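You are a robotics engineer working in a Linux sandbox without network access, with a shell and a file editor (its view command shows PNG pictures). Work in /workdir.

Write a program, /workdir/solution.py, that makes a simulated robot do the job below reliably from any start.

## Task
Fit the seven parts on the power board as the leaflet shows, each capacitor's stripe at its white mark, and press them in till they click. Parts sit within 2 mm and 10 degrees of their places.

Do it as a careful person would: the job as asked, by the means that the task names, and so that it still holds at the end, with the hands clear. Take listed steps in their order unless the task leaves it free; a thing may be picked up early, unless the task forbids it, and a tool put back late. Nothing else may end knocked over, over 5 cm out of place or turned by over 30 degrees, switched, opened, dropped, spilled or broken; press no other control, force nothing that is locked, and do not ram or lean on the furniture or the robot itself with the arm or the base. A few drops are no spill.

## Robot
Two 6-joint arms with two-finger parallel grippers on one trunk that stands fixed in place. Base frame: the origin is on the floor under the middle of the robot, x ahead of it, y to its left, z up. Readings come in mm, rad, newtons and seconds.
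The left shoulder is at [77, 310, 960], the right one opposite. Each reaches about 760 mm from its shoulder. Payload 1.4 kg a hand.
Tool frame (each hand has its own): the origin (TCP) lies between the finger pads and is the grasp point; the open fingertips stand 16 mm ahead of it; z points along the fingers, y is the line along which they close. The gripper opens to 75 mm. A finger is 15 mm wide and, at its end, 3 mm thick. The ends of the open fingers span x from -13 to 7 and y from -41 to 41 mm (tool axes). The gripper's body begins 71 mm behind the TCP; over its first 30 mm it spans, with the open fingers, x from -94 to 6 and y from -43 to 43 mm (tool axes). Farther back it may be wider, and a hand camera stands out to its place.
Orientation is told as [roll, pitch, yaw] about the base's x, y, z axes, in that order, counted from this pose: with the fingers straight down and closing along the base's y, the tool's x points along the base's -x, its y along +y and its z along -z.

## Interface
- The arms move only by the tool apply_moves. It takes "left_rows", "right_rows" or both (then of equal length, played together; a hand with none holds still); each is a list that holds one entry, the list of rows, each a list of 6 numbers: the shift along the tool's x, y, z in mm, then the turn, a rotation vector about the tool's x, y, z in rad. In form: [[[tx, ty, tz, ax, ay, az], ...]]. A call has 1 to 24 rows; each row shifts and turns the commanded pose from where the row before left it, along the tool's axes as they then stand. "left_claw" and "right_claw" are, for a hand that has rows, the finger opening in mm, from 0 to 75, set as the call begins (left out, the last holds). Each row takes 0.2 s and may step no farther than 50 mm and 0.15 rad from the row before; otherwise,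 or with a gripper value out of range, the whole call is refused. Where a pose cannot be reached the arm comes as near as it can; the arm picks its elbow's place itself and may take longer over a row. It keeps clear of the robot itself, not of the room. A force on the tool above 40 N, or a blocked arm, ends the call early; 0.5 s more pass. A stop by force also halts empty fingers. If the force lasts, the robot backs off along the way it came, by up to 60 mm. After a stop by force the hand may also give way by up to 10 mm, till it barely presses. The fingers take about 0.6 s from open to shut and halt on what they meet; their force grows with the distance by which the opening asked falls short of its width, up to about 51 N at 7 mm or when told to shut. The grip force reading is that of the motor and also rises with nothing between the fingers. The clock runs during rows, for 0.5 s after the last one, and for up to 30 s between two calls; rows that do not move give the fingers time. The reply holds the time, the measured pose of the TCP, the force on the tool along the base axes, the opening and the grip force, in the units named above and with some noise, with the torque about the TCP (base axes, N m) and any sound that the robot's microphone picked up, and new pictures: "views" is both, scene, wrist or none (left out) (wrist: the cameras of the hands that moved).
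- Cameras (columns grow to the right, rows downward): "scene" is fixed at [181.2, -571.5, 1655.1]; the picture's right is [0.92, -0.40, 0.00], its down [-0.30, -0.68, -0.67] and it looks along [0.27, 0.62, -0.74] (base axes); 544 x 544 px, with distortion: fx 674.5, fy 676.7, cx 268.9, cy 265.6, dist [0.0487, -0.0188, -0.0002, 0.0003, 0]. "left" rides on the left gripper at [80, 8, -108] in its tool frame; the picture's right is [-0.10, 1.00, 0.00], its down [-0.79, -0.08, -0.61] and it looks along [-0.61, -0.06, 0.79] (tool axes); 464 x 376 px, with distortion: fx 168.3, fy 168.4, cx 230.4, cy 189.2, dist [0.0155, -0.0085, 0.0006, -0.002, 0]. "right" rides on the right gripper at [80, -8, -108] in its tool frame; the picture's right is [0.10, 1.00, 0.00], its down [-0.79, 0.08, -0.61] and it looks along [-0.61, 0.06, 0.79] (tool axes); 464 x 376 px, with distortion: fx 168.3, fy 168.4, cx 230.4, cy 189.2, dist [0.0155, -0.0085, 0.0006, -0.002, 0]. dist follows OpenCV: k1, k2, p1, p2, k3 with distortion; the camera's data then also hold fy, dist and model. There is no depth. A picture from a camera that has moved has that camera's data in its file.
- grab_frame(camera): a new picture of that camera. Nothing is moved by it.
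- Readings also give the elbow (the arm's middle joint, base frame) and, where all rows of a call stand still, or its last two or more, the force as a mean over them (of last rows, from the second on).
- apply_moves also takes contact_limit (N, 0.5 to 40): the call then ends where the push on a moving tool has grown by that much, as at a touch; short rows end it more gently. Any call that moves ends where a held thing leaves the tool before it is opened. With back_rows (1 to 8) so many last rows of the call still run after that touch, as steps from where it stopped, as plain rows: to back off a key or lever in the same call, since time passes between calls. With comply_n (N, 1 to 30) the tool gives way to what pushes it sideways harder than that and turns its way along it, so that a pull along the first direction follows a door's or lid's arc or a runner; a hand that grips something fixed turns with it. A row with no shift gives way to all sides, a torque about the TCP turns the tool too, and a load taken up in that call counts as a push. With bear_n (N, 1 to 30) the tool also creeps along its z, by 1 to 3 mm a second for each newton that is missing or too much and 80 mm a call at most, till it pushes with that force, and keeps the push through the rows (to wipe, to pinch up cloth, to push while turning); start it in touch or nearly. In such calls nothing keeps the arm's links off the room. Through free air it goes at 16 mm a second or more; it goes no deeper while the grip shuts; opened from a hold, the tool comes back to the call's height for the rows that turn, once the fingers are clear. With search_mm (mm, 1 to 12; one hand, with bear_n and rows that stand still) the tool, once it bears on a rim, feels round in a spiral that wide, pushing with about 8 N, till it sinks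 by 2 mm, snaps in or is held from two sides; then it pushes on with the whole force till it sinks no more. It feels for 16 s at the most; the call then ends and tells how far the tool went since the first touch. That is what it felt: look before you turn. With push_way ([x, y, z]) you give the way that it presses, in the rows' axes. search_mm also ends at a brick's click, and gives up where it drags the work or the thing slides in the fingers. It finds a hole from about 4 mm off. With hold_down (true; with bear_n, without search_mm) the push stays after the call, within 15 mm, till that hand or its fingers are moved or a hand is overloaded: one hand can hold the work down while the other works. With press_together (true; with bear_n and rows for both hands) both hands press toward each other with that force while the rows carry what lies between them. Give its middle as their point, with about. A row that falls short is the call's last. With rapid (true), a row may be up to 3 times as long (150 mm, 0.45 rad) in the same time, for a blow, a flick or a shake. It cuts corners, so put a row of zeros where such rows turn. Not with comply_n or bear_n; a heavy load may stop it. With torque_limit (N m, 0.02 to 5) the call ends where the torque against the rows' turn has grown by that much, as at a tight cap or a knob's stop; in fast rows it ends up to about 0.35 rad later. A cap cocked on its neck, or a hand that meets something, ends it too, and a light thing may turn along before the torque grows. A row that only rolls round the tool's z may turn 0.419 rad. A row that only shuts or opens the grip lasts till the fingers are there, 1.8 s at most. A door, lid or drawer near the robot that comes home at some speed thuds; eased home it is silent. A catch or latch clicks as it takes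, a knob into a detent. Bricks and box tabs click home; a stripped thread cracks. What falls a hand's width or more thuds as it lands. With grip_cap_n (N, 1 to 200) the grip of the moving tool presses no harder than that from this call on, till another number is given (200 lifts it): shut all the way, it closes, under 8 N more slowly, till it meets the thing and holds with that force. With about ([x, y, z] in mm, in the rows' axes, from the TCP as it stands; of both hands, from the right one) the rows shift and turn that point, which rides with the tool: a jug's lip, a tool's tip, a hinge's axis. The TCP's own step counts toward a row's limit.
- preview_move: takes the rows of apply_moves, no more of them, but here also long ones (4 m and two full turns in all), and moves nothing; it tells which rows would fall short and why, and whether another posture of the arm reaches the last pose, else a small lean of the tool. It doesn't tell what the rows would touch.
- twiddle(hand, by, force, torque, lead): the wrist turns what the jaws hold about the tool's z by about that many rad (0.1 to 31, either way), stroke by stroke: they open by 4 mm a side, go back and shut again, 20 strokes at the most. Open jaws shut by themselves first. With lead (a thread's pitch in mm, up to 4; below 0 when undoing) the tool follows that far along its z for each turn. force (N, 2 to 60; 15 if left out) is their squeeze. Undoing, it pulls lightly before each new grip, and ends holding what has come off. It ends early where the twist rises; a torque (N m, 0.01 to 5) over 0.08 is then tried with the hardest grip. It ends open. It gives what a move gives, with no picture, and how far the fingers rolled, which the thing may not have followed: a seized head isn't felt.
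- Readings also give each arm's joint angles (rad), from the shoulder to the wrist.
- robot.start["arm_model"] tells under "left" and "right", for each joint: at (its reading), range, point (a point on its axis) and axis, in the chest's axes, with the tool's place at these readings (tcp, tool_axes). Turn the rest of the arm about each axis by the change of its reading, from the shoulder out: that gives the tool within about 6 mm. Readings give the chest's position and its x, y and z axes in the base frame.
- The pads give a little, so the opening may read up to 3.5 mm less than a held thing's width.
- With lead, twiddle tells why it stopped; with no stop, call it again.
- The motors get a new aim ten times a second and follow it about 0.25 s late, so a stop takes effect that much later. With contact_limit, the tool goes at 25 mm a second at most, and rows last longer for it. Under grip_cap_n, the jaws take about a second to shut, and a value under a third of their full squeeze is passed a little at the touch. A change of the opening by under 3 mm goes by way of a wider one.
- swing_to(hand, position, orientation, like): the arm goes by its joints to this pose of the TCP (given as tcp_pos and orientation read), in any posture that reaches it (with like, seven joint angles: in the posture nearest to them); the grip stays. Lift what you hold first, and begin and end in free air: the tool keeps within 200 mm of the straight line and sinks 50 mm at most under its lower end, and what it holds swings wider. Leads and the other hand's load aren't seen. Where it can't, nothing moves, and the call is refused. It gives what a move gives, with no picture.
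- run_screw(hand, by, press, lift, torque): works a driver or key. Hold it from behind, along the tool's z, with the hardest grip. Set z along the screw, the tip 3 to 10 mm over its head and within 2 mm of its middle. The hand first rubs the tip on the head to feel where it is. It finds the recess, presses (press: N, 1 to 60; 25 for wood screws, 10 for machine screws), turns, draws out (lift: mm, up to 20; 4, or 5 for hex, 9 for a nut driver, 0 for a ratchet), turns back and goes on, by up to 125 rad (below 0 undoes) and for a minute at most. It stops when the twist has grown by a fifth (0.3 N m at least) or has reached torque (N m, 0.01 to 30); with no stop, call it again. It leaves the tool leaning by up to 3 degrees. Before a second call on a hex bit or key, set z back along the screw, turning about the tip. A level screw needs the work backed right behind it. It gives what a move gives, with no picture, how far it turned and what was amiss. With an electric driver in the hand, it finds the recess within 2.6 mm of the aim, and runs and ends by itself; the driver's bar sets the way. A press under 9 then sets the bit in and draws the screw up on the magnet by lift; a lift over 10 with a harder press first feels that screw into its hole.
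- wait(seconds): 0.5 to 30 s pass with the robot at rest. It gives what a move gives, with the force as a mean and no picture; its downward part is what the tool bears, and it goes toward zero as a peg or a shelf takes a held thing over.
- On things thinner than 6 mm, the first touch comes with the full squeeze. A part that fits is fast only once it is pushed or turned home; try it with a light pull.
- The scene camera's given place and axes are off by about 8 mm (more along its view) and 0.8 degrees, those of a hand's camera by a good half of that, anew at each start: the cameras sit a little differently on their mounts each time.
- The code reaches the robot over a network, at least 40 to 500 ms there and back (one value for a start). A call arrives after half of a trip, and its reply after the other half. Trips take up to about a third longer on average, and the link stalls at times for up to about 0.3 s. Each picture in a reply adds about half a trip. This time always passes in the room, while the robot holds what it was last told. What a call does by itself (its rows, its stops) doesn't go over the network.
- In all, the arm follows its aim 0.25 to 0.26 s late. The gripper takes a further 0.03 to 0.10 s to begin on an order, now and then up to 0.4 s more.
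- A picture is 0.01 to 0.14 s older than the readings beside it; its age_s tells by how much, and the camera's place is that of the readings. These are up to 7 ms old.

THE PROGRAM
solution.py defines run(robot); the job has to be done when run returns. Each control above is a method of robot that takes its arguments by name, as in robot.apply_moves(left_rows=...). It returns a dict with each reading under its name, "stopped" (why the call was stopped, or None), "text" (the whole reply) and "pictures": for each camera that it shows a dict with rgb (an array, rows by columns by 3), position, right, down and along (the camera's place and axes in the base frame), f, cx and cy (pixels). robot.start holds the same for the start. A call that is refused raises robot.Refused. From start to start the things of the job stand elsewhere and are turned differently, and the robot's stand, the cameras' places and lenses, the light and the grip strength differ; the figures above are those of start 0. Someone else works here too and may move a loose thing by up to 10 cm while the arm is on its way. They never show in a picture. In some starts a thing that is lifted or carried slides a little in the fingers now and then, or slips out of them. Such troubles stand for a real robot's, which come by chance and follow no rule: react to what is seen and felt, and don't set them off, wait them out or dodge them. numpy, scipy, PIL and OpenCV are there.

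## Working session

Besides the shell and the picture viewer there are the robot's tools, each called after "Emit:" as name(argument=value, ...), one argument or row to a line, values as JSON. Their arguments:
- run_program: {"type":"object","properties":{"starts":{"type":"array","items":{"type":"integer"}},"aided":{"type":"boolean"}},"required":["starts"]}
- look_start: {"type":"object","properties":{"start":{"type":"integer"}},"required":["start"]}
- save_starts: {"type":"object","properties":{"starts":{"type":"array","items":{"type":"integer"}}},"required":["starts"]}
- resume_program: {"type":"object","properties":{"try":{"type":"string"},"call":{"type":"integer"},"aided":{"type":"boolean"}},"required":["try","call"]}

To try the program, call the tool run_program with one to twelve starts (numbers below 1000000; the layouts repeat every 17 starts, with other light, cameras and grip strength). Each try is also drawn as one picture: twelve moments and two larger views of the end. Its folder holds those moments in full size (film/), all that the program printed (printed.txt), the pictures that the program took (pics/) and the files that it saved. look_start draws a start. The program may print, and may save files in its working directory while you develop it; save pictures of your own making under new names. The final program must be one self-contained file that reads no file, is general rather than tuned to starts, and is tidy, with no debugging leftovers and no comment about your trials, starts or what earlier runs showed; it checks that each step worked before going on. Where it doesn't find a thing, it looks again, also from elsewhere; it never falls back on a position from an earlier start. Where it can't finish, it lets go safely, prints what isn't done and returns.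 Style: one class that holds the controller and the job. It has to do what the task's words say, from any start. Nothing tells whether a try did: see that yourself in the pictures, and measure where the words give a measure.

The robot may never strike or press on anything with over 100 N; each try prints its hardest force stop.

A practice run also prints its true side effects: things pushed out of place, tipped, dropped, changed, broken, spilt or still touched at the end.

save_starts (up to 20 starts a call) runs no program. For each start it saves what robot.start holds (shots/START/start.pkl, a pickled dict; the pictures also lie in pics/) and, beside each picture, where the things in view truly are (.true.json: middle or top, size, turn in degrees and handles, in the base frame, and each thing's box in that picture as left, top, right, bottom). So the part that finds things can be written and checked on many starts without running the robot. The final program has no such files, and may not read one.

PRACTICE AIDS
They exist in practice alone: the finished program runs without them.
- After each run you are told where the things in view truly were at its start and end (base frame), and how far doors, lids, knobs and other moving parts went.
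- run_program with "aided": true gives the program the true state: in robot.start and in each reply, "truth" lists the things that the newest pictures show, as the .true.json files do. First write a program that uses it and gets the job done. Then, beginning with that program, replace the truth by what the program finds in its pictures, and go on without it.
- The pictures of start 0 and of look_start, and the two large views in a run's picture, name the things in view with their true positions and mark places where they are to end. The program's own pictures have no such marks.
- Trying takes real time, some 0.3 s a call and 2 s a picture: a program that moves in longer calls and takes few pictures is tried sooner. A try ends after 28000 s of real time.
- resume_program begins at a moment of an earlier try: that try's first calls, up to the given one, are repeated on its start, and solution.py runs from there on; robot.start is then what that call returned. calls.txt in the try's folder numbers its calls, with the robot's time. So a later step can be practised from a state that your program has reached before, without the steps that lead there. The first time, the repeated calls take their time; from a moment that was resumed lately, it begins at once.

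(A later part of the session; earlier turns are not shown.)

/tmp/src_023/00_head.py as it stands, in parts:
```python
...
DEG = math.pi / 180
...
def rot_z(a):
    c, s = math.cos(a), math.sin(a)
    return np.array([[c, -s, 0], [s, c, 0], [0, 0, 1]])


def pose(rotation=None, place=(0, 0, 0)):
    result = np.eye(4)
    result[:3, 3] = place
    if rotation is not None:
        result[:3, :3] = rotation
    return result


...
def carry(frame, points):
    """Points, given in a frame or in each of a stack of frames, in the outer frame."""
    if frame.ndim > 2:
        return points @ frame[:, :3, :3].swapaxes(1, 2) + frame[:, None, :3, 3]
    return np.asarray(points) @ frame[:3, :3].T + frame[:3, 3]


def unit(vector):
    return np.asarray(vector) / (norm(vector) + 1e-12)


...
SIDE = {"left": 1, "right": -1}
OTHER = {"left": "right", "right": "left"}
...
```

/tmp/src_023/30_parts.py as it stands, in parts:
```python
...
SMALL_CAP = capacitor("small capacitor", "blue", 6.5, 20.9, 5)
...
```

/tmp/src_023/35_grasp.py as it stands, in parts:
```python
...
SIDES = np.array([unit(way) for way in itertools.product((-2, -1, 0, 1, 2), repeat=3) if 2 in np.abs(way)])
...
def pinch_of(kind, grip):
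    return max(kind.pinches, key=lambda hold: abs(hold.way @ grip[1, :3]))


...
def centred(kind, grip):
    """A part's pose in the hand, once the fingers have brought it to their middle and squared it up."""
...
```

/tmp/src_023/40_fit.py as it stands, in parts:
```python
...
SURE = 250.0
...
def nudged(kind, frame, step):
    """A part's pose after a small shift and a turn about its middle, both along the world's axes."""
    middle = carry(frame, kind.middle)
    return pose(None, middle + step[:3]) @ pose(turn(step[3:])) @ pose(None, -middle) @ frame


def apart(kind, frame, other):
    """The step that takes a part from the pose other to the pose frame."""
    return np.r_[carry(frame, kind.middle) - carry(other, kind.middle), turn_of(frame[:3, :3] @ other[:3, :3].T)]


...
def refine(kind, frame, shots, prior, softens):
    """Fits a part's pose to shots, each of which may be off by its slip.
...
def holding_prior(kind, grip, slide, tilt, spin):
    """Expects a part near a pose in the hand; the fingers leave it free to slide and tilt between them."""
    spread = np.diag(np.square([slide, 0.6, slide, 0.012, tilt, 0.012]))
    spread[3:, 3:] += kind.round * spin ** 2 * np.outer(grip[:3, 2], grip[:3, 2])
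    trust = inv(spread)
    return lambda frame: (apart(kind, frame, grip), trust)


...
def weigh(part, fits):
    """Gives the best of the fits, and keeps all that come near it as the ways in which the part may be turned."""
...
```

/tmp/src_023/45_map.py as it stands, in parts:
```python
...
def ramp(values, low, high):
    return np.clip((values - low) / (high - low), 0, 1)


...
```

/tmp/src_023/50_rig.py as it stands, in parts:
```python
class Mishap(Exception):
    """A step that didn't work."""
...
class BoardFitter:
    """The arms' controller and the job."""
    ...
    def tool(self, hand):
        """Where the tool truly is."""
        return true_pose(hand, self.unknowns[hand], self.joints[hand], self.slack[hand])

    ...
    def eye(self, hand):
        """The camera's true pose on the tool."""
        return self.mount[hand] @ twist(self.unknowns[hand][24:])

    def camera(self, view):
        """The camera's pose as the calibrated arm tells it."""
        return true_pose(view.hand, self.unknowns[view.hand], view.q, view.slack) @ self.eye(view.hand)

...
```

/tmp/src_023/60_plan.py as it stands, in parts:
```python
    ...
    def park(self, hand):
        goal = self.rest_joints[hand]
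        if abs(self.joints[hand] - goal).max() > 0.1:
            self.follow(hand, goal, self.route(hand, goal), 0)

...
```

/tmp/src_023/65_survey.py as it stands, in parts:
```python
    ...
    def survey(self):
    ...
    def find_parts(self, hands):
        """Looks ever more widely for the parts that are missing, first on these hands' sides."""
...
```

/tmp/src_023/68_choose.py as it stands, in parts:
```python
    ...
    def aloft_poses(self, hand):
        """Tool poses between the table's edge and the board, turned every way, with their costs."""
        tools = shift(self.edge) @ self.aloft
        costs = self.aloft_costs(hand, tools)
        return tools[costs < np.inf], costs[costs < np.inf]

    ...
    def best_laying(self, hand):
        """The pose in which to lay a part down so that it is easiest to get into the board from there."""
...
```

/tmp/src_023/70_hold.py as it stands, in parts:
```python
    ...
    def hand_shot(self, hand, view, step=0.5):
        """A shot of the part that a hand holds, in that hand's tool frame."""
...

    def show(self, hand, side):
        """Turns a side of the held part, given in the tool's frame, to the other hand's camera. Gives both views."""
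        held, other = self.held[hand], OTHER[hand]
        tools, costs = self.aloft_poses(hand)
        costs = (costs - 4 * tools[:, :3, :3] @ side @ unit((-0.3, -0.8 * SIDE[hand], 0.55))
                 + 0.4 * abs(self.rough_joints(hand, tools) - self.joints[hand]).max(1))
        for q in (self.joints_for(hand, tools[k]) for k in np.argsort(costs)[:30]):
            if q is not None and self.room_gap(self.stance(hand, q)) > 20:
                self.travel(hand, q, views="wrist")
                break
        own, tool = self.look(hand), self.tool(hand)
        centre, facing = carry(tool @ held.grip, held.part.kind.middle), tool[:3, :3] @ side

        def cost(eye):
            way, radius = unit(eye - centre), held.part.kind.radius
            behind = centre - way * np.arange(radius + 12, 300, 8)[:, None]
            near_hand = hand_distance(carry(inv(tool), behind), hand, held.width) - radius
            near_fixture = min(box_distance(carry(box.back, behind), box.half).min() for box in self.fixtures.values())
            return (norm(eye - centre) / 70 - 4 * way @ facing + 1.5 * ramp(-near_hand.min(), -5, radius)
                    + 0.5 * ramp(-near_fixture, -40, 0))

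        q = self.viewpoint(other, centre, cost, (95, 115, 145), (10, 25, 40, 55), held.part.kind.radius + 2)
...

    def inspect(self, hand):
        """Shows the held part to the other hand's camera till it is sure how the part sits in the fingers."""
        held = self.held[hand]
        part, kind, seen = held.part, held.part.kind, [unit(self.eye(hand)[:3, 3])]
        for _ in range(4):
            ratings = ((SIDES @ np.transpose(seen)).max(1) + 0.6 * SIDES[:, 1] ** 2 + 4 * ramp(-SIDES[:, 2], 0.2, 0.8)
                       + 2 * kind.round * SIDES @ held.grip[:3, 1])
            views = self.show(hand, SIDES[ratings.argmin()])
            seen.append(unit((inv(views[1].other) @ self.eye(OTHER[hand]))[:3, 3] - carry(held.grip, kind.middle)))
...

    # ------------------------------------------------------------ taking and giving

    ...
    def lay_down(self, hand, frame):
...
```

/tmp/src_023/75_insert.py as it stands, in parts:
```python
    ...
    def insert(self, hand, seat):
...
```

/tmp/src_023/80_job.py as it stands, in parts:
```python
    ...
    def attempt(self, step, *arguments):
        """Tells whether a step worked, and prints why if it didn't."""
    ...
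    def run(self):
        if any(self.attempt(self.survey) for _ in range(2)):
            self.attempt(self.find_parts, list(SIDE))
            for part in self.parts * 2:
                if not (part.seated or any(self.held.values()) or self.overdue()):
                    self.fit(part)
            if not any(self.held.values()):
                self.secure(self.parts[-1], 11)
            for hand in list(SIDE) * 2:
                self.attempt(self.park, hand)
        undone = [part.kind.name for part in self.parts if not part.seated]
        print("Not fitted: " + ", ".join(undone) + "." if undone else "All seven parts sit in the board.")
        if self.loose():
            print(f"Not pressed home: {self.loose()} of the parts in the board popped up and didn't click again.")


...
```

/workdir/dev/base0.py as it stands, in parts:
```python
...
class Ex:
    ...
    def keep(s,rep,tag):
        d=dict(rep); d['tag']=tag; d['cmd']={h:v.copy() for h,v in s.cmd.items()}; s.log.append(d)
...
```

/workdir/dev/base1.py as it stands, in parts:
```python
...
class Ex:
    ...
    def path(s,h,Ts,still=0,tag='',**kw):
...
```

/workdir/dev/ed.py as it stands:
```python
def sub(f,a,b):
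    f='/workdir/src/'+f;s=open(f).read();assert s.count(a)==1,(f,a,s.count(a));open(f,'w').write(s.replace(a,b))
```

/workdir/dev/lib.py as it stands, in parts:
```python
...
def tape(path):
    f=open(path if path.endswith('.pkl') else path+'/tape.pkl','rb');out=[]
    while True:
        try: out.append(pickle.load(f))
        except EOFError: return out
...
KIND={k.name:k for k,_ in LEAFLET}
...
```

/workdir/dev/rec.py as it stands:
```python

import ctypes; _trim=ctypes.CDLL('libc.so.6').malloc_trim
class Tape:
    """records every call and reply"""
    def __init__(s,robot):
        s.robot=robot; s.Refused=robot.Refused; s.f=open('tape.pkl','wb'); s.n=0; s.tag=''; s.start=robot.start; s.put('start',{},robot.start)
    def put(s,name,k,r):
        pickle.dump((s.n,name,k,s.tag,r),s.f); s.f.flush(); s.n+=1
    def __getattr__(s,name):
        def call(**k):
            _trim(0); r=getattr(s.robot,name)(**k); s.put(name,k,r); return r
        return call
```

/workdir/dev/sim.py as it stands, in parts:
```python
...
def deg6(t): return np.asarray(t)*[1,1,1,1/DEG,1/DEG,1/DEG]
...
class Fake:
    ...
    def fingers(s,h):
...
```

```bash
cd /workdir; grep -l "doesn't go into" runs/02[0-2]_*/out.txt; for f in $(grep -l "heat sink doesn't go into" runs/02[1-2]_*/out.txt | head -3); do echo == $f; awk '/===== heat sink/{p=1} /===== large/{p=0} p' $f | grep -E "inspect|grip|stand|!!!|PLAN|PICK|offered|closed" | cut -c1-230 | head -40; done; cat dev/sim.py; sed -n 1,200p dev/fake2.py | head -150
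```

```text
runs/020_start1775/out.txt
runs/020_start1777/out.txt
runs/020_start1779/out.txt
runs/021_start1795/out.txt
runs/022_start1817/out.txt
== runs/022_start1817/out.txt
759 PICK heat sink left 10.17 pass 24.00 49.46 [-0.09  0.5  -0.86]
775 closed left 23.30 24 54.50 [-1.6  0.5  0.9]
793 inspect heat sink [ 0.39  0.03 -2.53  0.22  0.13  0.03] sd [0.5  0.15 0.75 0.47 1.2  0.36] miss 0.07 4490 [-3109, -1894, -2493, -1936] [0] [ 1.29 -0.4   0.56] vs [-1.6  2.1  1.2] yaw -7/-8 tilt 148/148
793 PLAN heat sink left 7.89 ('pass', np.float64(24.0), np.float64(19.897002827911614), array([1.8])) 83.07440377609568
800 grip left heat sink [ 2.38 -0.08  0.72  0.47  0.16 -0.25] miss 0.14 1391 -925.11 vs [-0.5  4.3  0.9] yaw 162/160 tilt 95/96
806 offered heat sink [ 0.24  0.87  1.44 -0.18 -0.05  0.03] lined [0. 0. 0.] sd [1.6  0.35 0.77] miss 0.06 1042 -494.76
808 offered heat sink [ 0.89  0.83  1.46 -0.23  0.02  0.05] lined [-0.06 -0.05  0.11] sd [1.29 0.25 0.66] miss 0.07 2305 -1018.20
816 closed right 23.00 24 54.80 [-1.4 -1.1  1.3]
839 inspect heat sink [0.03 0.16 1.27 4.73 3.02 7.43] sd [0.36 0.16 0.68 0.27 0.9  0.38] miss 0.20 5294 [-2883, -1519, -2509, -1585] [0] [-5.12  0.87  1.85] vs [-0.7  4.3  1.1] yaw -6/3 tilt 32/34
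839 PLAN heat sink right 3.89 seat 15.273227719127068
848 grip right heat sink [ 0.26 -0.29  0.39  0.17 -0.14 -0.64] miss 0.03 1275 -798.39 vs [ 0.7  2.6 -0.8] yaw -90/-81 tilt 1/2
863 grip right heat sink [ 1.99 -0.5  -2.21  0.3  -0.44 -0.74] miss 0.05 1349 -479.62 vs [-2.4  1.6 -1. ] yaw -90/-82 tilt 0/3
863 stand heat sink before [ 0.23  0.24  3.39 -0.32  0.26 -0.36] after [ 0.89 -2.49  4.64 -0.    0.14 -0.35] True
878 grip right heat sink [ 1.71 -0.41 -1.77  0.24 -0.55 -0.77] miss 0.05 1335 -459.32 vs [-2.3  1.8 -1.1] yaw -90/-82 tilt 0/2
878 stand heat sink before [ 2.01  0.24  4.95  0.07 -0.2  -0.47] after [ 1.84  0.72  4.73  0.18 -0.16 -0.41] True
892 grip right heat sink [ 1.86 -0.41 -2.04  0.27 -0.64 -0.8 ] miss 0.05 1333 -482.87 vs [-3.   1.3 -1.1] yaw -90/-81 tilt 0/2
892 stand heat sink before [-0.97  0.58  4.55  0.22 -0.28 -0.14] after [-0.93  0.34  4.7   0.32 -0.3  -0.13] True
907 grip right heat sink [ 2.19 -0.42 -2.41  0.24 -0.24 -0.79] miss 0.05 1353 -466.07 vs [-3.2  2.  -1. ] yaw -91/-83 tilt 1/2
907 stand heat sink before [ 0.21 -1.71  4.5  -0.5  -0.09  0.01] after [ 0.3  -2.27  4.63 -0.91 -0.12  0.01] True
922 grip right heat sink [ 1.84 -0.48 -2.    0.31 -0.48 -0.84] miss 0.05 1334 -466.80 vs [-2.7  1.1 -1.2] yaw -88/-79 tilt 0/2
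922 stand heat sink before [ 1.25  0.99  4.85 -0.06 -0.14 -0.3 ] after [ 1.26  1.57  4.7   0.19 -0.19 -0.3 ] True
936 grip right heat sink [ 1.31 -0.42 -1.21  0.18 -0.68 -0.63] miss 0.05 1333 -474.78 vs [-2.4  1.6 -1.6] yaw -92/-83 tilt 0/3
936 stand heat sink before [-1.66  0.7   5.2   0.36  0.16  0.13] after [-1.93  1.6   4.83  0.53  0.41  0.01] True
939 !!! the heat sink doesn't go into its holes
952 inspect heat sink [-1.72  0.44  2.31  0.26  3.2   0.51] sd [0.5  0.17 0.96 0.29 0.99 0.37] miss 0.20 5304 [-2636, -2635, -2636, -1829, -2548, -1834, -1579, -2298, -1584] [0, 88] [-2.84  0.51  0.25] vs [-2.4  7.6  0.8] yaw -6/2
976 inspect heat sink [ 1.02 -0.2  -1.93 -5.72 -5.14 -6.79] sd [0.5  0.13 0.86 0.35 0.48 0.43] miss 0.06 4247 [-2666, -2667, -2313, -1709, -1180, -1517, -1225] [0] [-1.28  0.88  2.14] vs [-2.   2.9 -0.9] yaw -171/-170 tilt 89/90
976 PLAN heat sink right 5.25 seat 25.535552533768872
983 grip right heat sink [ 0.13  0.22  0.27  0.01 -0.13 -0.03] miss 0.03 1252 -726.74 vs [0.6 2.1 0.1] yaw -90/-90 tilt 0/1
"""a kinematic stand-in for the robot, with pictures"""
import sys,os,pickle,json,glob,time; sys.path.insert(0,'/workdir')
from solution import *
import solution as S
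def deg6(t): return np.asarray(t)*[1,1,1,1/DEG,1/DEG,1/DEG]
COL=dict(table=(.1,.42,.47),board=(.25,.5,.3),holder=(.22,.22,.24),paper=(.78,.77,.72),wall=(.5,.55,.62),hand=(.15,.15,.16))
class Fake:
    class Refused(Exception): pass
    def __init__(s,st,slips=()):
        L=st%17;s.r=np.random.default_rng(st);s.base=pickle.load(open(f'/workdir/shots/{L}/start.pkl','rb'))
        parts,fx,s.board,_=pickle.load(open(f'/tmp/fit{L}.pkl','rb'));s.fx=fx
        K={k.name:k for k,_ in LEAFLET};s.parts=[Record(kind=K[n],pose=p.copy(),by={},snapped=False) for n,p,*_ in parts]
        s.u={h:USUAL+SPREAD*s.r.normal(size=30)*np.r_[[.7]*6,[.3]*12,[.7]*12] for h in SIDE}
        s.cmd={h:pose(Rotation.from_euler('xyz',s.base[h+'_orientation']).as_matrix()@DOWN,s.base[h+'_tcp_pos']) for h in SIDE}
        s.mount={h:inv(s.cmd[h])@camera_pose(s.base['pictures'][h]) for h in SIDE}
        s.q={h:inverse(h,s.cmd[h]) for h in SIDE};s.sl={h:np.zeros(6) for h in SIDE};s.open={h:75. for h in SIDE};s.claw=dict(s.open)
        s.lens={h:make_lens(s.base['pictures'][h]) for h in SIDE};s.clock=0;s.n=s.pics=0;s.heard=[];s.notes=[];s.cpu=0;s.last=time.process_time();s.worst={}
        s.start=s.rep(list(SIDE));s.slips=dict(slips)
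    def exact(s): return [(p.kind,p.pose) for p in s.parts]
    def tool(s,h): return true_pose(h,s.u[h],s.q[h],s.sl[h])
    def render(s,h):
        s.pics+=1;lens=s.lens[h];cam=s.tool(h)@s.mount[h]@twist(s.u[h][24:]);rays=lens.rays
        img=np.empty(rays.shape[:2]+(3,),np.float32);img[:]=COL['wall'];x,y,D=on_plane(rays,cam,TABLE_Z)
        t=(x>s.board[0,3]-245)&(x<900)&(abs(y)<600)&(D<2000);D=np.where(t,D,np.inf);img[t]=COL['table']
        def put(solids,fr,col):
            d,l=cast(solids,rays,inv(fr)@cam);m=d<D;D[m]=d[m];img[m]=np.outer(np.array([.6,.7,1])[l[m]%FACES],col)
        for n,b in s.fx.items():
            if n=='leaflet': put([slab('',(-72,-70),(-210,210),(-150,140))],b.pose,np.array(COL['paper'])/.6)
            else: put([slab('',*np.c_[-b.half,b.half-(0,0,.3*(n=='holder'))])],b.pose,MATERIALS['pink'][0] if 'block' in n else COL['holder'])
        u,v,d=on_plane(fine_rays(lens,(0,0,*lens.size),2),inv(s.board)@cam)
        pr=cv2.resize(cv2.remap(PRINT,(u+70)*8-.5,(v+50)*8-.5,cv2.INTER_LINEAR),lens.size,interpolation=cv2.INTER_AREA)
        u,v,d=on_plane(rays,inv(s.board)@cam);m=(abs(u)<67)&(abs(v)<43)&(d<D)&(d>0);D[m]=d[m];img[m]=COL['board']+pr[m][:,None]*(np.array([.85,.85,.85])-COL['board'])
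        for g in SIDE:
            loc=inv(s.tool(g))@cam;d=finger_depth(rays,loc,s.open[g],0)
            d=np.minimum(d,cast([slab('',*np.c_[m_-h_,m_+h_]) for m_,h_ in list(zip(*hand_boxes(g,s.open[g])))[:2 if g==h else 4]],rays,loc)[0]);m=(d<D)&(d>0);D[m]=d[m];img[m]=COL['hand']
        for p in sorted(s.parts,key=lambda p:-norm(p.pose[:3,3]-cam[:3,3])):
            px=project(lens,cam,carry(p.pose,p.kind.points))
            if px.min()<-900: continue
            l,t=np.maximum(px.min(0).astype(int)-2,0);r,b=np.minimum(px.max(0).astype(int)+3,lens.size)
            if r-l<2 or b-t<2: continue
            d,lab=cast(p.kind.solids,fine_rays(lens,(l,t,r,b),3),inv(p.pose)@cam);up=lambda a:np.repeat(np.repeat(a,3,0),3,1)
            m=d<up(D[t:b,l:r]);big=up(img[t:b,l:r]);cols=np.array([c for c,_,_ in MATERIALS.values()])[p.kind.materials]*(.8+.12*(np.arange(len(p.kind.materials))%3))[:,None]
            big[m]=cols[lab[m]];img[t:b,l:r]=cv2.resize(big,(r-l,b-t),interpolation=cv2.INTER_AREA)
        img=blur(img,.75)+s.r.normal(0,.008,img.shape);nom=forward(h,s.q[h])@s.mount[h]
        return dict(s.base['pictures'][h],rgb=np.clip(img*255,0,255).astype(np.uint8),position=nom[:3,3],right=nom[:3,0],down=nom[:3,1],along=nom[:3,2])
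    def rep(s,views=(),text=''):
        r={k:v for k,v in s.base.items() if k!='pictures'};s.n+=1;s.clock+=.8;r['clock']=s.clock;r['stopped']=None
        r['text']=text+''.join('\nheard: '+x for x in s.heard);s.heard=[];r['pictures']={h:s.render(h) for h in views}
        for h,g in SIDE.items():
            q=s.q[h];T=forward(h,q);r[h+'_tcp_pos']=T[:3,3].tolist();r[h+'_orientation']=Rotation.from_matrix(T[:3,:3]@DOWN).as_euler('xyz').tolist()
            r[h+'_joint angles']=[-g*q[0],q[1],0,q[2],q[3],np.pi/2+g*q[4],g*q[5]];r[h+'_grip_width']=s.open[h]
        s.last=time.process_time();return r
    def note(s,*a): s.notes.append((round(s.clock),)+a)
    def hit(s,what,gap):
        if gap<-.5 and gap<s.worst.get((what,s.clock//15),0)-.7: s.worst[what,s.clock//15]=gap;s.note('HIT',what,round(gap,1))
    def fingers(s,h):
        T=s.tool(h);held=[p for p in s.parts if h in p.by]
        if held:
            p=held[0]
            if s.claw[h]>s.open[h]+1:
                del p.by[h];s.open[h]=s.claw[h]
                if p.snapped and p.kind.name[:4] in os.environ.get('POP',''): s.heard.append('pop')
                if not p.by and not p.snapped:
                    lean,hs=resting(p.kind,p.pose);c=carry(p.pose,p.kind.middle);s.note('DROP',p.kind.name,round(c[2]-hs[0]),np.rint(c).tolist())
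                    p.pose=nudged(p.kind,p.pose,np.r_[0,0,hs[0]-c[2],-lean])
            return
        for p in s.parts:
            G=inv(T)@p.pose
            if norm(carry(G,p.kind.middle))<45 and not p.snapped:
                if p.kind.round:
                    w=G[1,:3];a=math.atan2(w[1],w[0]);G0=G@pose(rot_z(a))
                else: a=0;G0=G
                g=grasp_of(p.kind,G0)
                if g['area']>4 and s.claw[h]<g['width'] and abs(carry(G0,g['centre'])[1])<s.open[h]/2 and s.open[h]>g['width']:
                    C=centred(p.kind,G0)@pose(rot_z(-a));s.note('grip',h,p.kind.name,np.round(deg6(apart(p.kind,C,G)),1).tolist(),round(float(g['area'])))
                    p.by[h]=C;s.open[h]=float(g['width'])-.9;return
        s.open[h]=s.claw[h]
    def step(s,h):
        q=solve(h,s.cmd[h])
        if leeway(q)<-.003: s.short=True;s.note('short',h,np.round(q,2).tolist());return
        m=np.clip(s.q[h],q-DEAD_BAND,q+DEAD_BAND)
        for p in s.parts:
            if h in p.by:
                loc=inv(s.board)@true_pose(h,s.u[h],m,s.sl[h])@p.by[h]
                if loc[2,3]<-3 and (abs(loc[:2,3])<(90,70)).all(): return
        s.sl[h]=np.clip(s.sl[h]+(m-s.q[h])/PLAY,-1,1);s.q[h]=m;T=s.tool(h)
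        for p in s.parts:
            if h==next(iter(p.by),None) and not p.snapped:
                p.pose=T@p.by[h];loc=inv(s.board)@p.pose;tips=carry(loc,p.kind.tips)
                if tips[:,2].min()<0 and (abs(tips[0,:2])<(70,45)).all():
                    for k,pl in LEAFLET:
                        for sp in (0,math.pi)[:1+k.half_turn] if k is p.kind else ():
                            seat=shift(*pl)@pose(rot_z(sp));e=norm((tips-carry(seat,k.tips))[:,:2],axis=1).max()
                            if e<.9 and not p.snapped: p.snapped=True;p.pose=s.board@seat;s.heard.append('snap');s.note('snap',k.name,pl)
            elif h not in p.by and norm(p.pose[:3,3]-T[:3,3])<250:
                s.hit(h+' '+p.kind.name,hand_distance(carry(inv(T)@p.pose,p.kind.points[len(p.kind.tips):]),h,round(s.open[h])).min())
        P=carry(T,hand_points(h,round(s.open[h])));s.hit(h+' table',P[:,2].min()-TABLE_Z)
        for n,b in s.fx.items(): s.hit(h+' '+n,box_distance(carry(b.back,P),b.half).min())
        o=OTHER[h];s.hit('hands',hand_distance(carry(inv(s.tool(o)),P),o,round(s.open[o])).min())
    def trouble(s):
        for p in s.parts:
            if len(p.by)==1 and not p.snapped:
                h=next(iter(p.by));how=s.slips.get(p.kind.name[:4]);c=carry(p.pose,p.kind.middle);loc=carry(inv(s.board),c)
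                if how and c[2]>815 and (how=='any' or (abs(loc[:2])<(70,45)).all()):
                    del s.slips[p.kind.name[:4]];del p.by[h];s.open[h]=0.
                    for _ in range(200):
                        way=p.kind.rests[s.r.integers(1,len(p.kind.rests))];R=rot_z(s.r.uniform(0,7))@turn_between(way,UP)
                        at=c*(1,1,0)+s.r.normal(0,25,3)*(1,1,0);loc=carry(inv(s.board),at);floor=TABLE_Z
                        d=box_distance(loc[:2],np.array([84,59]));db=min(box_distance(carry(b.back,at)[:2],b.half[:2]) for n,b in s.fx.items() if 'block' in n)
                        if -22<d<22 or -15<db<22 or any(norm((o.pose[:3,3]-at)[:2])<o.kind.radius+p.kind.radius for o in s.parts if o is not p): continue
                        floor=BOARD_Z if d<0 else BLOCK_Z if db<0 else TABLE_Z
                        p.pose=pose(R,at-R@p.kind.middle*(1,1,0)+(floor-(p.kind.points@R[2]).min())*UP);break
                    s.note('SLIP',p.kind.name,np.rint(at).tolist(),floor)
    def think(s): d=min(time.process_time()-s.last,30);s.cpu+=d;s.clock+=d
    def apply_moves(s,views=None,**k):
        s.think();H=[h for h in SIDE if h+'_rows' in k];s.short=False;n={len(k[h+'_rows'][0]) for h in H};assert len(n)==1 and 1<=max(n)<=24,n
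        for h in H: assert 0<=k[h+'_claw']<=75;s.claw[h]=k[h+'_claw'];s.fingers(h)
        for i in range(max(n)):
            s.clock+=.2
            for h in H:
                w=k[h+'_rows'][0][i];assert norm(w[:3])<=50 and norm(w[3:])<=.15,w
                s.cmd[h]=s.cmd[h]@twist(np.array(w));s.step(h)
        s.trouble()
        return s.rep(H if views else (),'out of reach' if s.short else '')
    def swing_to(s,hand,**k): s.think();s.cmd[hand]=forward(hand,s.q[hand]);return s.rep()
    def grab_frame(s,camera): s.think();return s.rep([camera])
if __name__=='__main__':
  for st in map(int,sys.argv[1:]):
    os.makedirs(f'/tmp/f/start{st}',exist_ok=True);os.chdir(f'/tmp/f/start{st}');os.system('rm -f keep.pkl');f=Fake(st,[x.split(':') for x in os.environ.get('SLIPS','').split()]);S.run(f)
    open('notes.txt','w').write('\n'.join(map(str,f.notes)))
    print(st,f.n,'calls',f.pics,'pics clock',round(f.clock),'cpu',round(f.cpu),'snapped',sum(p.snapped for p in f.parts),[n for n in f.notes if n[1] not in('grip','snap')][:12],flush=True)
import sys,os,pickle; sys.path.insert(0,'/workdir')
src=open('/workdir/dev/fake.py').read().split('BOARD=')[0];exec(src)
st,call=int(sys.argv[1]),int(sys.argv[2]);fl=open('/workdir/runs/012_start%d/tape.pkl'%st,'rb')
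for i in range(call+1): t=pickle.load(fl)
f=Fake(st);first=f.start;f.start=dict(t[4]);f.start['pictures']=first['pictures']
f.T={h:S.pose(Rot.from_euler('xyz',f.start[h+'_orientation']).as_matrix()@S.DOWN,f.start[h+'_tcp_pos']) for h in S.SIDE}
os.makedirs(f'/tmp/f/start{st}',exist_ok=True);os.chdir(f'/tmp/f/start{st}');S.run(f);print(f.n,'calls',f.rows,'rows',f.pics,'pics')
```

```bash
cd /workdir; for s in 2004 2006 2008 2003; do echo == $s; cat runs/023_start$s/printed.txt; done; grep -n "def ramp" -A4 src/00_head.py; cat dev/p9.py; cat dev/build.py
```

```text
== 2004
Setback: the ring choke slipped out of the left hand.
Setback: the heat sink doesn't go into its holes.
All seven parts sit in the board.
== 2006
Setback: it isn't clear how the heat sink lies.
Setback: the heat sink doesn't go into its holes.
All seven parts sit in the board.
== 2008
Setback: the heat sink doesn't go into its holes.
All seven parts sit in the board.
== 2003
Setback: the small capacitor isn't where it was.
Setback: the right hand has met something.
Setback: the small capacitor isn't where it was.
Setback: the small capacitor isn't where it was.
Setback: the small capacitor isn't where it was.
Setback: the small capacitor isn't where it was.
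Setback: the small capacitor isn't where it was.
Setback: the small capacitor slipped out of the left hand.
Setback: the right hand's fingers missed the small capacitor.
Setback: the heat sink has shifted in the fingers.
All seven parts sit in the board.

def run(robot):
    watchdog(4200)
    f=BoardFitter(Tape(robot))
    try: f.run()
    except Exception:
        import traceback; f.log(traceback.format_exc()); print(traceback.format_exc()[-400:])
    import resource; f.log('END',time.process_time(),f.robot.n,resource.getrusage(0).ru_maxrss//1024,'MB')
"""build.py dev <script>  |  build.py final"""
import sys,glob,re
src=''.join(open(f).read() for f in sorted(glob.glob('/workdir/src/*.py')))
if sys.argv[1]=='final':
    src=''.join(l for l in src.splitlines(True) if '#DBG' not in l)
else:
    src+=open('/workdir/dev/dbg.py').read()+open('/workdir/dev/rec.py').read()+open(sys.argv[2]).read()
compile(src,'solution.py','exec'); open('/workdir/solution.py','w').write(src); print(len(src.splitlines()),'lines')
```

```bash
cd /workdir; grep -n "def ramp" -A3 src/*.py; python3 - <<'E'
import glob,re
import numpy as np
n=0;sk=[]
for f in sorted(glob.glob('runs/01[7-9]_*/out.txt'))+sorted(glob.glob('runs/02[0-2]_*/out.txt')):
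    for l in open(f):
        m=re.match(r'(\d+) inspect ([a-z ]+?) \[(.*?)\] sd \[(.*?)\] miss (\S+) \d+ \[.*?\] (\[.*?\]) \[(.*?)\] (.*)',l)
        if m and 'capac' not in m.group(2):
            d=np.array(m.group(3).split(),float); n+=1; s=np.hypot(d[3],d[5]); sk.append(s)
            if 2.5<s<40: print(f[5:18],m.group(1),m.group(2),d,'miss',m.group(5),m.group(6),'slip',m.group(7),m.group(8))
print(n,np.percentile(sk,[50,75,90,95]))
E
```

```text
src/45_map.py:14:def ramp(values, low, high):
src/45_map.py-15-    return np.clip((values - low) / (high - low), 0, 1)
src/45_map.py-16-
src/45_map.py-17-
017_start1752 1260 heat sink [ 0.66 -0.2  -0.01  0.81 -1.71  2.76] miss 0.25 [0] slip -3.81 -0.2   2.45 vs [-5.6 -0.1  1.5] yaw 179/179 tilt 59/57
020_start1768 1107 heat sink [-1.19  0.44 -0.47 -3.54  1.42 -4.84] miss 0.31 [0] slip  1.17 -0.47  3.25 vs [1.  5.  1.8] yaw 176/171 tilt 59/59
021_start1791 900 heat sink [-0.56  1.06  1.27 -2.9  -1.14  0.68] miss 0.07 [0] slip  1.84 -1.54  0.22 vs [-10.8  -3.9   2.4] yaw 22/22 tilt 51/48
021_start1799 1044 heat sink [-0.82 -0.74  1.15  3.48  1.   -3.04] miss 0.19 [0] slip  2.19  0.25 -1.95 vs [4.4 0.6 0.7] yaw -104/-109 tilt 81/81
022_start1804 488 ring choke [-0.58  0.24  0.49 -2.48 -5.85  1.49] miss 0.22 [0] slip -0.05 -0.13 -0.5  vs [-8.9 -1.3  0.3] yaw 164/166 tilt 159/164
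022_start1817 839 heat sink [0.03 0.16 1.27 4.73 3.02 7.43] miss 0.20 [0] slip -5.12  0.87  1.85 vs [-0.7  4.3  1.1] yaw -6/3 tilt 32/34
022_start1817 976 heat sink [ 1.02 -0.2  -1.93 -5.72 -5.14 -6.79] miss 0.06 [0] slip -1.28  0.88  2.14 vs [-2.   2.9 -0.9] yaw -171/-170 tilt 89/90
342 [0.59584624 0.94339811 1.43070899 2.19886553]
```

```bash
cd /workdir; python3 - <<'E'
import sys; sys.path.insert(0,'/workdir/dev')
from ed import sub
f='70_hold.py'
sub(f,'''    def show(self, hand, side):
        """Turns a side of the held part, given in the tool's frame, to the other hand's camera. Gives both views."""
        held, other = self.held[hand], OTHER[hand]
        tools, costs = self.aloft_poses(hand)
''','''    def show(self, hand, seen):
        """Turns a new side of the held part, near its stripe if it has one, to the other hand's camera. Gives both views.

        seen holds the sides that have been looked at, in the tool's frame."""
        held, other = self.held[hand], OTHER[hand]
        likeness = (seen @ SIDES.T).max(0)
        side = SIDES[np.argmin(likeness + 2 * ramp(likeness, 0.78, 0.95) + 0.6 * SIDES[:, 1] ** 2
                               + 4 * ramp(-SIDES[:, 2], 0.2, 0.8) + 2 * held.part.kind.round * SIDES @ held.grip[:3, 1])]
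        tools, costs = self.aloft_poses(hand)
''')
sub(f,'''                    + 0.5 * ramp(-near_fixture, -40, 0))
''','''                    + 0.5 * ramp(-near_fixture, -40, 0) + 2 * ramp(max(seen @ (way @ tool[:3, :3])), 0.85, 0.97))
''')
s=open('src/'+f).read()
a=s.index('    def inspect(self, hand):'); b=s.index('    # ------------------------------------------------------------ taking and giving')
new='''    def fit_held(self, hand, views):
        """The best fit of the held part to these views, among all the ways in which it may be turned."""
        held = self.held[hand]
        part, kind = held.part, held.part.kind
        shots, fits = [self.hand_shot(hand, view) for view in views], []
        ways = part.ways + [Record(turn=twin, cost=SURE) for twin in kind.twins]
        for way, lean in itertools.product(ways, (0, -0.25, 0.25) if held.doubt >= 1 else [0]):
            anchor = held.grip @ way.turn
            if (way is ways[0] or not lean) and pinch_of(kind, anchor).width == held.width:
                anchor = centred(kind, anchor)
                prior = holding_prior(kind, anchor, 0.8 + 2 * held.doubt, 0.02 + 0.2 * held.doubt, 0.4)
                fits.append(refine(kind, nudged(kind, anchor, lean * np.eye(6)[4]), shots, prior, (2, 1, 0.5, 0, 0)))
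                fits[-1].way = way
        clarity = min(0.18 / min(fits, key=lambda fit: fit.cost).miss, 1) ** 2
        for fit in fits:
            fit.cost, fit.clear = clarity * fit.cost + fit.way.cost, clarity > 0.45
        self.costs = [int(fit.cost) for fit in fits]  #DBG
        return weigh(part, fits)

    def inspect(self, hand):
        """Shows the held part to the other hand's camera till it is sure how the part sits in the fingers.

        A capacitor whose stripe can't be made out is laid down, to be gripped anew."""
        held = self.held[hand]
        part, kind, seen = held.part, held.part.kind, [unit(self.eye(hand)[:3, 3])]
        for count in range(1, 8):
            views = self.show(hand, np.array(seen))
            seen.append(unit((inv(views[1].other) @ self.eye(OTHER[hand]))[:3, 3] - carry(held.grip, kind.middle)))
            best = self.fit_held(hand, views)
            self.log("inspect", kind.name, deg6(apart(kind, best.pose, held.grip)), "sd", deg6(np.sqrt(np.diag(best.spread))), "miss", best.miss, best.area, self.costs, [int(way.cost) for way in part.ways], best.slips[1], self.versus(kind, self.tool(hand) @ best.pose), "from", seen[-1])  #DBG
            self.keep("inspect", hand, views, held.grip, best.pose, kind.name)  #DBG
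            square = norm(apart(kind, centred(kind, best.pose), best.pose)[3:]) < 2.5 * DEG
            held.grip = held.anchor = best.pose if square else centred(kind, best.pose)
            stripe_seen = not kind.round or best.pose[:3, 2] @ best.spread[3:, 3:] @ best.pose[:3, 2] < (3 * DEG) ** 2
            if stripe_seen and (square and best.clear and len(part.ways) == 1 or count >= 4):
                held.doubt = 0.0
                return
        self.lay_down(hand, self.best_laying(hand))
        raise Mishap(f"it isn't clear where the {kind.name}'s stripe is")

'''
open('src/'+f,'w').write(s[:a]+new+s[b:])
sub('80_job.py','''            for part in self.parts * 2:
''','''            for part in [part for part in self.parts for _ in range(2)] + self.parts:
''')
E
python3 - <<'E'
import sys; sys.path.insert(0,'/workdir/dev')
from lib import *
import collections
sk=collections.defaultdict(list)
for d in sorted(glob.glob('/workdir/runs/02[0-2]_*')):
    try: K=tape(d+'/keep.pkl')
    except Exception as e: print(d,e); continue
    for k in K:
        if k[0]=='inspect':
            kind=KIND[k[-1]];p=k[-2];s=norm(apart(kind,centred(kind,p),p)[3:])/DEG
            sk[kind.name,pinch_of(kind,p).width].append(s)
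for k,v in sk.items(): print(k,len(v),np.percentile(v,[50,90,100]).round(1),(np.array(v)>2.5).sum())
E
```

```text
('ring choke', 21.4) 37 [0.6 1.4 2.1] 0
('ring choke', 10) 36 [0.6 1.  1.5] 0
('small capacitor', 13.0) 183 [0.4 0.9 1.7] 0
('heat sink', 24) 53 [0.7 2.1 9. ] 4
('barrel jack', 22) 42 [0.5 0.9 1.6] 0
('barrel jack', 13.0) 39 [0.5 0.8 1.6] 0
('heat sink', 32.0) 4 [0.9 3.7 4.6] 1
('heat sink', 15.0) 6 [0.8 1.6 1.7] 0
('large capacitor', 22) 61 [0.3 0.8 1.1] 0
('barrel jack', 16.0) 2 [0.7 1.  1.1] 0
('transformer', 30) 10 [0.6 0.9 1.1] 0
```

```bash
cd /workdir; nproc; python3 dev/build.py dev dev/p9.py; cat > dev/t51.py <<'E'
import sys,os,pickle; sys.path[:0]=['/workdir','/workdir/dev']
from sim import *
import __main__; __main__.Record=Record
class U(pickle.Unpickler):
    def find_class(s,m,n): return Record if n in('Record','SimpleNamespace') else super().find_class(m,n)
fl=open('/workdir/runs/022_start1803/keep.pkl','rb');K=[]
while True:
    try: K.append(U(fl).load())
    except EOFError: break
G=[k[-2] for k in K if k[0]=='inspect' and k[-1]=='small capacitor'][3]
spin=float(sys.argv[1]);hand=sys.argv[2];G=centred(SMALL_CAP,G@pose(rot_z(spin*DEG)));print(np.round(G,2))
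d=f'/tmp/f/t51_{spin}{hand}';os.makedirs(d,exist_ok=True);os.chdir(d)
f=Fake(1);b=BoardFitter(f);b.survey();b.find_parts(list(SIDE))
part=b.parts[2];tp=min(f.parts,key=lambda p:norm(p.pose[:3,3]-part.pose[:3,3]))
for h in SIDE: b.park(h)
tp.by[hand]=G;f.open[hand]=12.1;f.claw[hand]=0;b.claw[hand]=0;tp.pose=f.tool(hand)@G;b.reply[hand+'_grip_width']=12.1
b.held[hand]=Record(part=part,width=13.0,grip=G,anchor=G,upward=part.pose[2,:3],doubt=.3,misread=np.zeros(6));part.pose=None
old=b.fit_held
def fh(h,v):
    r=old(h,v);a=r.pose[:3,2];print('sd %.1f'%(math.sqrt(a@r.spread[3:,3:]@a)/DEG),'err',deg6(apart(SMALL_CAP,r.pose,G)).round(1),'from',unit((inv(v[1].other)@b.eye(OTHER[h]))[:3,3]-carry(G,SMALL_CAP.middle)).round(2),'stripe',-G[:3,1].round(2),flush=True)
    r.spread=r.spread*100;return r
b.fit_held=fh
b.attempt(b.inspect,hand);print(b.held,f.notes)
E
for a in "0 right" "0 left" "60 right" "90 right"; do (OMP_NUM_THREADS=1 timeout 400 python3 dev/t51.py $a > "/tmp/t51_${a// /}.txt" 2>&1 &) ; done; OMP_NUM_THREADS=1 timeout 400 python3 dev/sim.py 1; sleep 5; tail -n 16 /tmp/t51_*.txt
```

```text
2
2786 lines
All seven parts sit in the board.
1 213 calls 84 pics clock 626 cpu 62 snapped 7 [(390, 'DROP', 'small capacitor', 0, [314.0, 10.0, 767.0]), (501, 'HIT', 'left small capacitor', np.float64(-1.8)), (619, 'HIT', 'right large capacitor', np.float64(-1.3))]
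==> /tmp/t51_0left.txt <==
[[ 0.   -0.02 -1.   13.37]
 [ 0.99  0.12 -0.    0.  ]
 [ 0.12 -0.99  0.02  8.26]
 [ 0.    0.    0.    1.  ]]
sd 1.9 err [-0.   0.2 -0.2 -0.4  0.   0.2] from [-0.52 -0.36  0.78] stripe [ 0.02 -0.12  0.99]
sd 2.1 err [-0.1  0.1 -0.1 -0.2 -0.2  0.3] from [ 0.42 -0.08  0.91] stripe [ 0.02 -0.12  0.99]
sd 1.4 err [ 0.   0.2 -0.2 -0.3  0.7  0.2] from [-0.09  0.18  0.98] stripe [ 0.02 -0.12  0.99]
sd 1.0 err [-0.   0.2 -0.2 -0.   0.1  0.2] from [-0.86 -0.    0.51] stripe [ 0.02 -0.12  0.99]
sd 1.4 err [-0.   0.2 -0.1 -0.3 -0.2  0.2] from [ 0.25 -0.77  0.58] stripe [ 0.02 -0.12  0.99]
sd 1.8 err [-0.1  0.2  0.  -0.4  0.1  0. ] from [0.3  0.9  0.33] stripe [ 0.02 -0.12  0.99]
sd 1.0 err [-0.1  0.2 -0.1 -0.   0.1  0.3] from [0.84 0.04 0.54] stripe [ 0.02 -0.12  0.99]
Setback: it isn't clear where the small capacitor's stripe is.
{'left': None, 'right': None} [(303, 'DROP', 'small capacitor', 4, [385.0, 250.0, 770.0])]

==> /tmp/t51_0right.txt <==
[[ 0.   -0.02 -1.   13.37]
 [ 0.99  0.12 -0.    0.  ]
 [ 0.12 -0.99  0.02  8.26]
 [ 0.    0.    0.    1.  ]]
sd 1.4 err [ 0.1 -0.1 -0.2 -0.7 -0.2 -0.2] from [-0.28  0.23  0.93] stripe [ 0.02 -0.12  0.99]
sd 1.6 err [ 0.  -0.2 -0.2  0.1  0.1 -0.2] from [0.48 0.1  0.87] stripe [ 0.02 -0.12  0.99]
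sd 2.9 err [  0.2  -0.2  -0.4 -14.5   0.5   0.3] from [ 0.09 -0.72  0.69] stripe [ 0.02 -0.12  0.99]
sd 1.0 err [ 0.1 -0.2 -0.2  0.1  0.  -0.2] from [-0.79 -0.17  0.58] stripe [ 0.02 -0.12  0.99]
sd 1.1 err [-0.  -0.1 -0.   0.2  0.1 -0.3] from [ 0.74 -0.33  0.58] stripe [ 0.02 -0.12  0.99]
sd 1.9 err [-0.1 -0.2  0.1 -0.2  0.  -0.1] from [0.01 0.73 0.68] stripe [ 0.02 -0.12  0.99]
sd 1.8 err [-0.1 -0.2  0.1  1.  -0.1 -0.1] from [0.63 0.76 0.16] stripe [ 0.02 -0.12  0.99]
Setback: it isn't clear where the small capacitor's stripe is.
{'left': None, 'right': None} [(307, 'DROP', 'small capacitor', 4, [313.0, 105.0, 770.0])]

==> /tmp/t51_60right.txt <==
[[-0.02 -0.01 -1.   13.37]
 [ 0.6  -0.8  -0.    0.  ]
 [-0.8  -0.6   0.02  8.26]
 [ 0.    0.    0.    1.  ]]
sd 1.0 err [-0.  -0.2 -0.   0.2  0.2 -0.2] from [-0.75  0.11  0.65] stripe [0.01 0.8  0.6 ]
sd 1.4 err [-0.2 -0.2  0.1 -0.6 -0.  -0.2] from [0.4  0.86 0.33] stripe [0.01 0.8  0.6 ]
sd 1.8 err [ 0.  -0.2 -0.  -0.1 -0.1 -0.2] from [-0.29  0.49  0.82] stripe [0.01 0.8  0.6 ]
sd 1.4 err [ -0.1  -0.2   0.  -11.8   0.3  -0.1] from [0.26 0.47 0.85] stripe [0.01 0.8  0.6 ]
sd 1.8 err [ 0.1 -0.2 -0.2  0.2  0.1 -0.3] from [-0.23  0.96  0.14] stripe [0.01 0.8  0.6 ]
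sd 1.2 err [-0.1 -0.2  0.  -0.2 -0.  -0.2] from [ 0.59 -0.02  0.81] stripe [0.01 0.8  0.6 ]
sd 1.2 err [ 0.1 -0.1 -0.3  0.2 -0.1 -0.2] from [0.87 0.48 0.11] stripe [0.01 0.8  0.6 ]
Setback: it isn't clear where the small capacitor's stripe is.
{'left': None, 'right': None} [(310, 'DROP', 'small capacitor', 4, [314.0, -39.0, 770.0])]

==> /tmp/t51_90right.txt <==
[[-0.02 -0.   -1.   13.37]
 [ 0.12 -0.99 -0.    0.  ]
 [-0.99 -0.12  0.02  8.26]
 [ 0.    0.    0.    1.  ]]
sd 3.3 err [ 0.  -0.1 -0.1 -4.6  2.1 -0.3] from [-0.67  0.65  0.37] stripe [0.   0.99 0.12]
sd 1.3 err [ 0.  -0.2 -0.1  0.1  0.1 -0.3] from [0.14 0.94 0.31] stripe [0.   0.99 0.12]
sd 2.3 err [-0.2 -0.1  0.4 -2.5 -2.6 -0.3] from [0.52 0.85 0.04] stripe [0.   0.99 0.12]
sd 2.0 err [-0.1 -0.2  0.   0.8  0.  -0.1] from [-0.55  0.31  0.78] stripe [0.   0.99 0.12]
sd 2.1 err [  0.    0.    0.  -11.6  -2.9  -0.6] from [0.18 0.44 0.88] stripe [0.   0.99 0.12]
sd 1.6 err [ 0.3 -0.1 -0.4 -1.6 -0.3  0.1] from [0.9  0.06 0.44] stripe [0.   0.99 0.12]
sd 2.5 err [ 0.3 -0.2 -0.5  0.3  0.5 -0.2] from [-0.56  0.76 -0.33] stripe [0.   0.99 0.12]
Setback: it isn't clear where the small capacitor's stripe is.
{'left': None, 'right': None} [(297, 'DROP', 'small capacitor', 4, [314.0, -86.0, 770.0])]
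```

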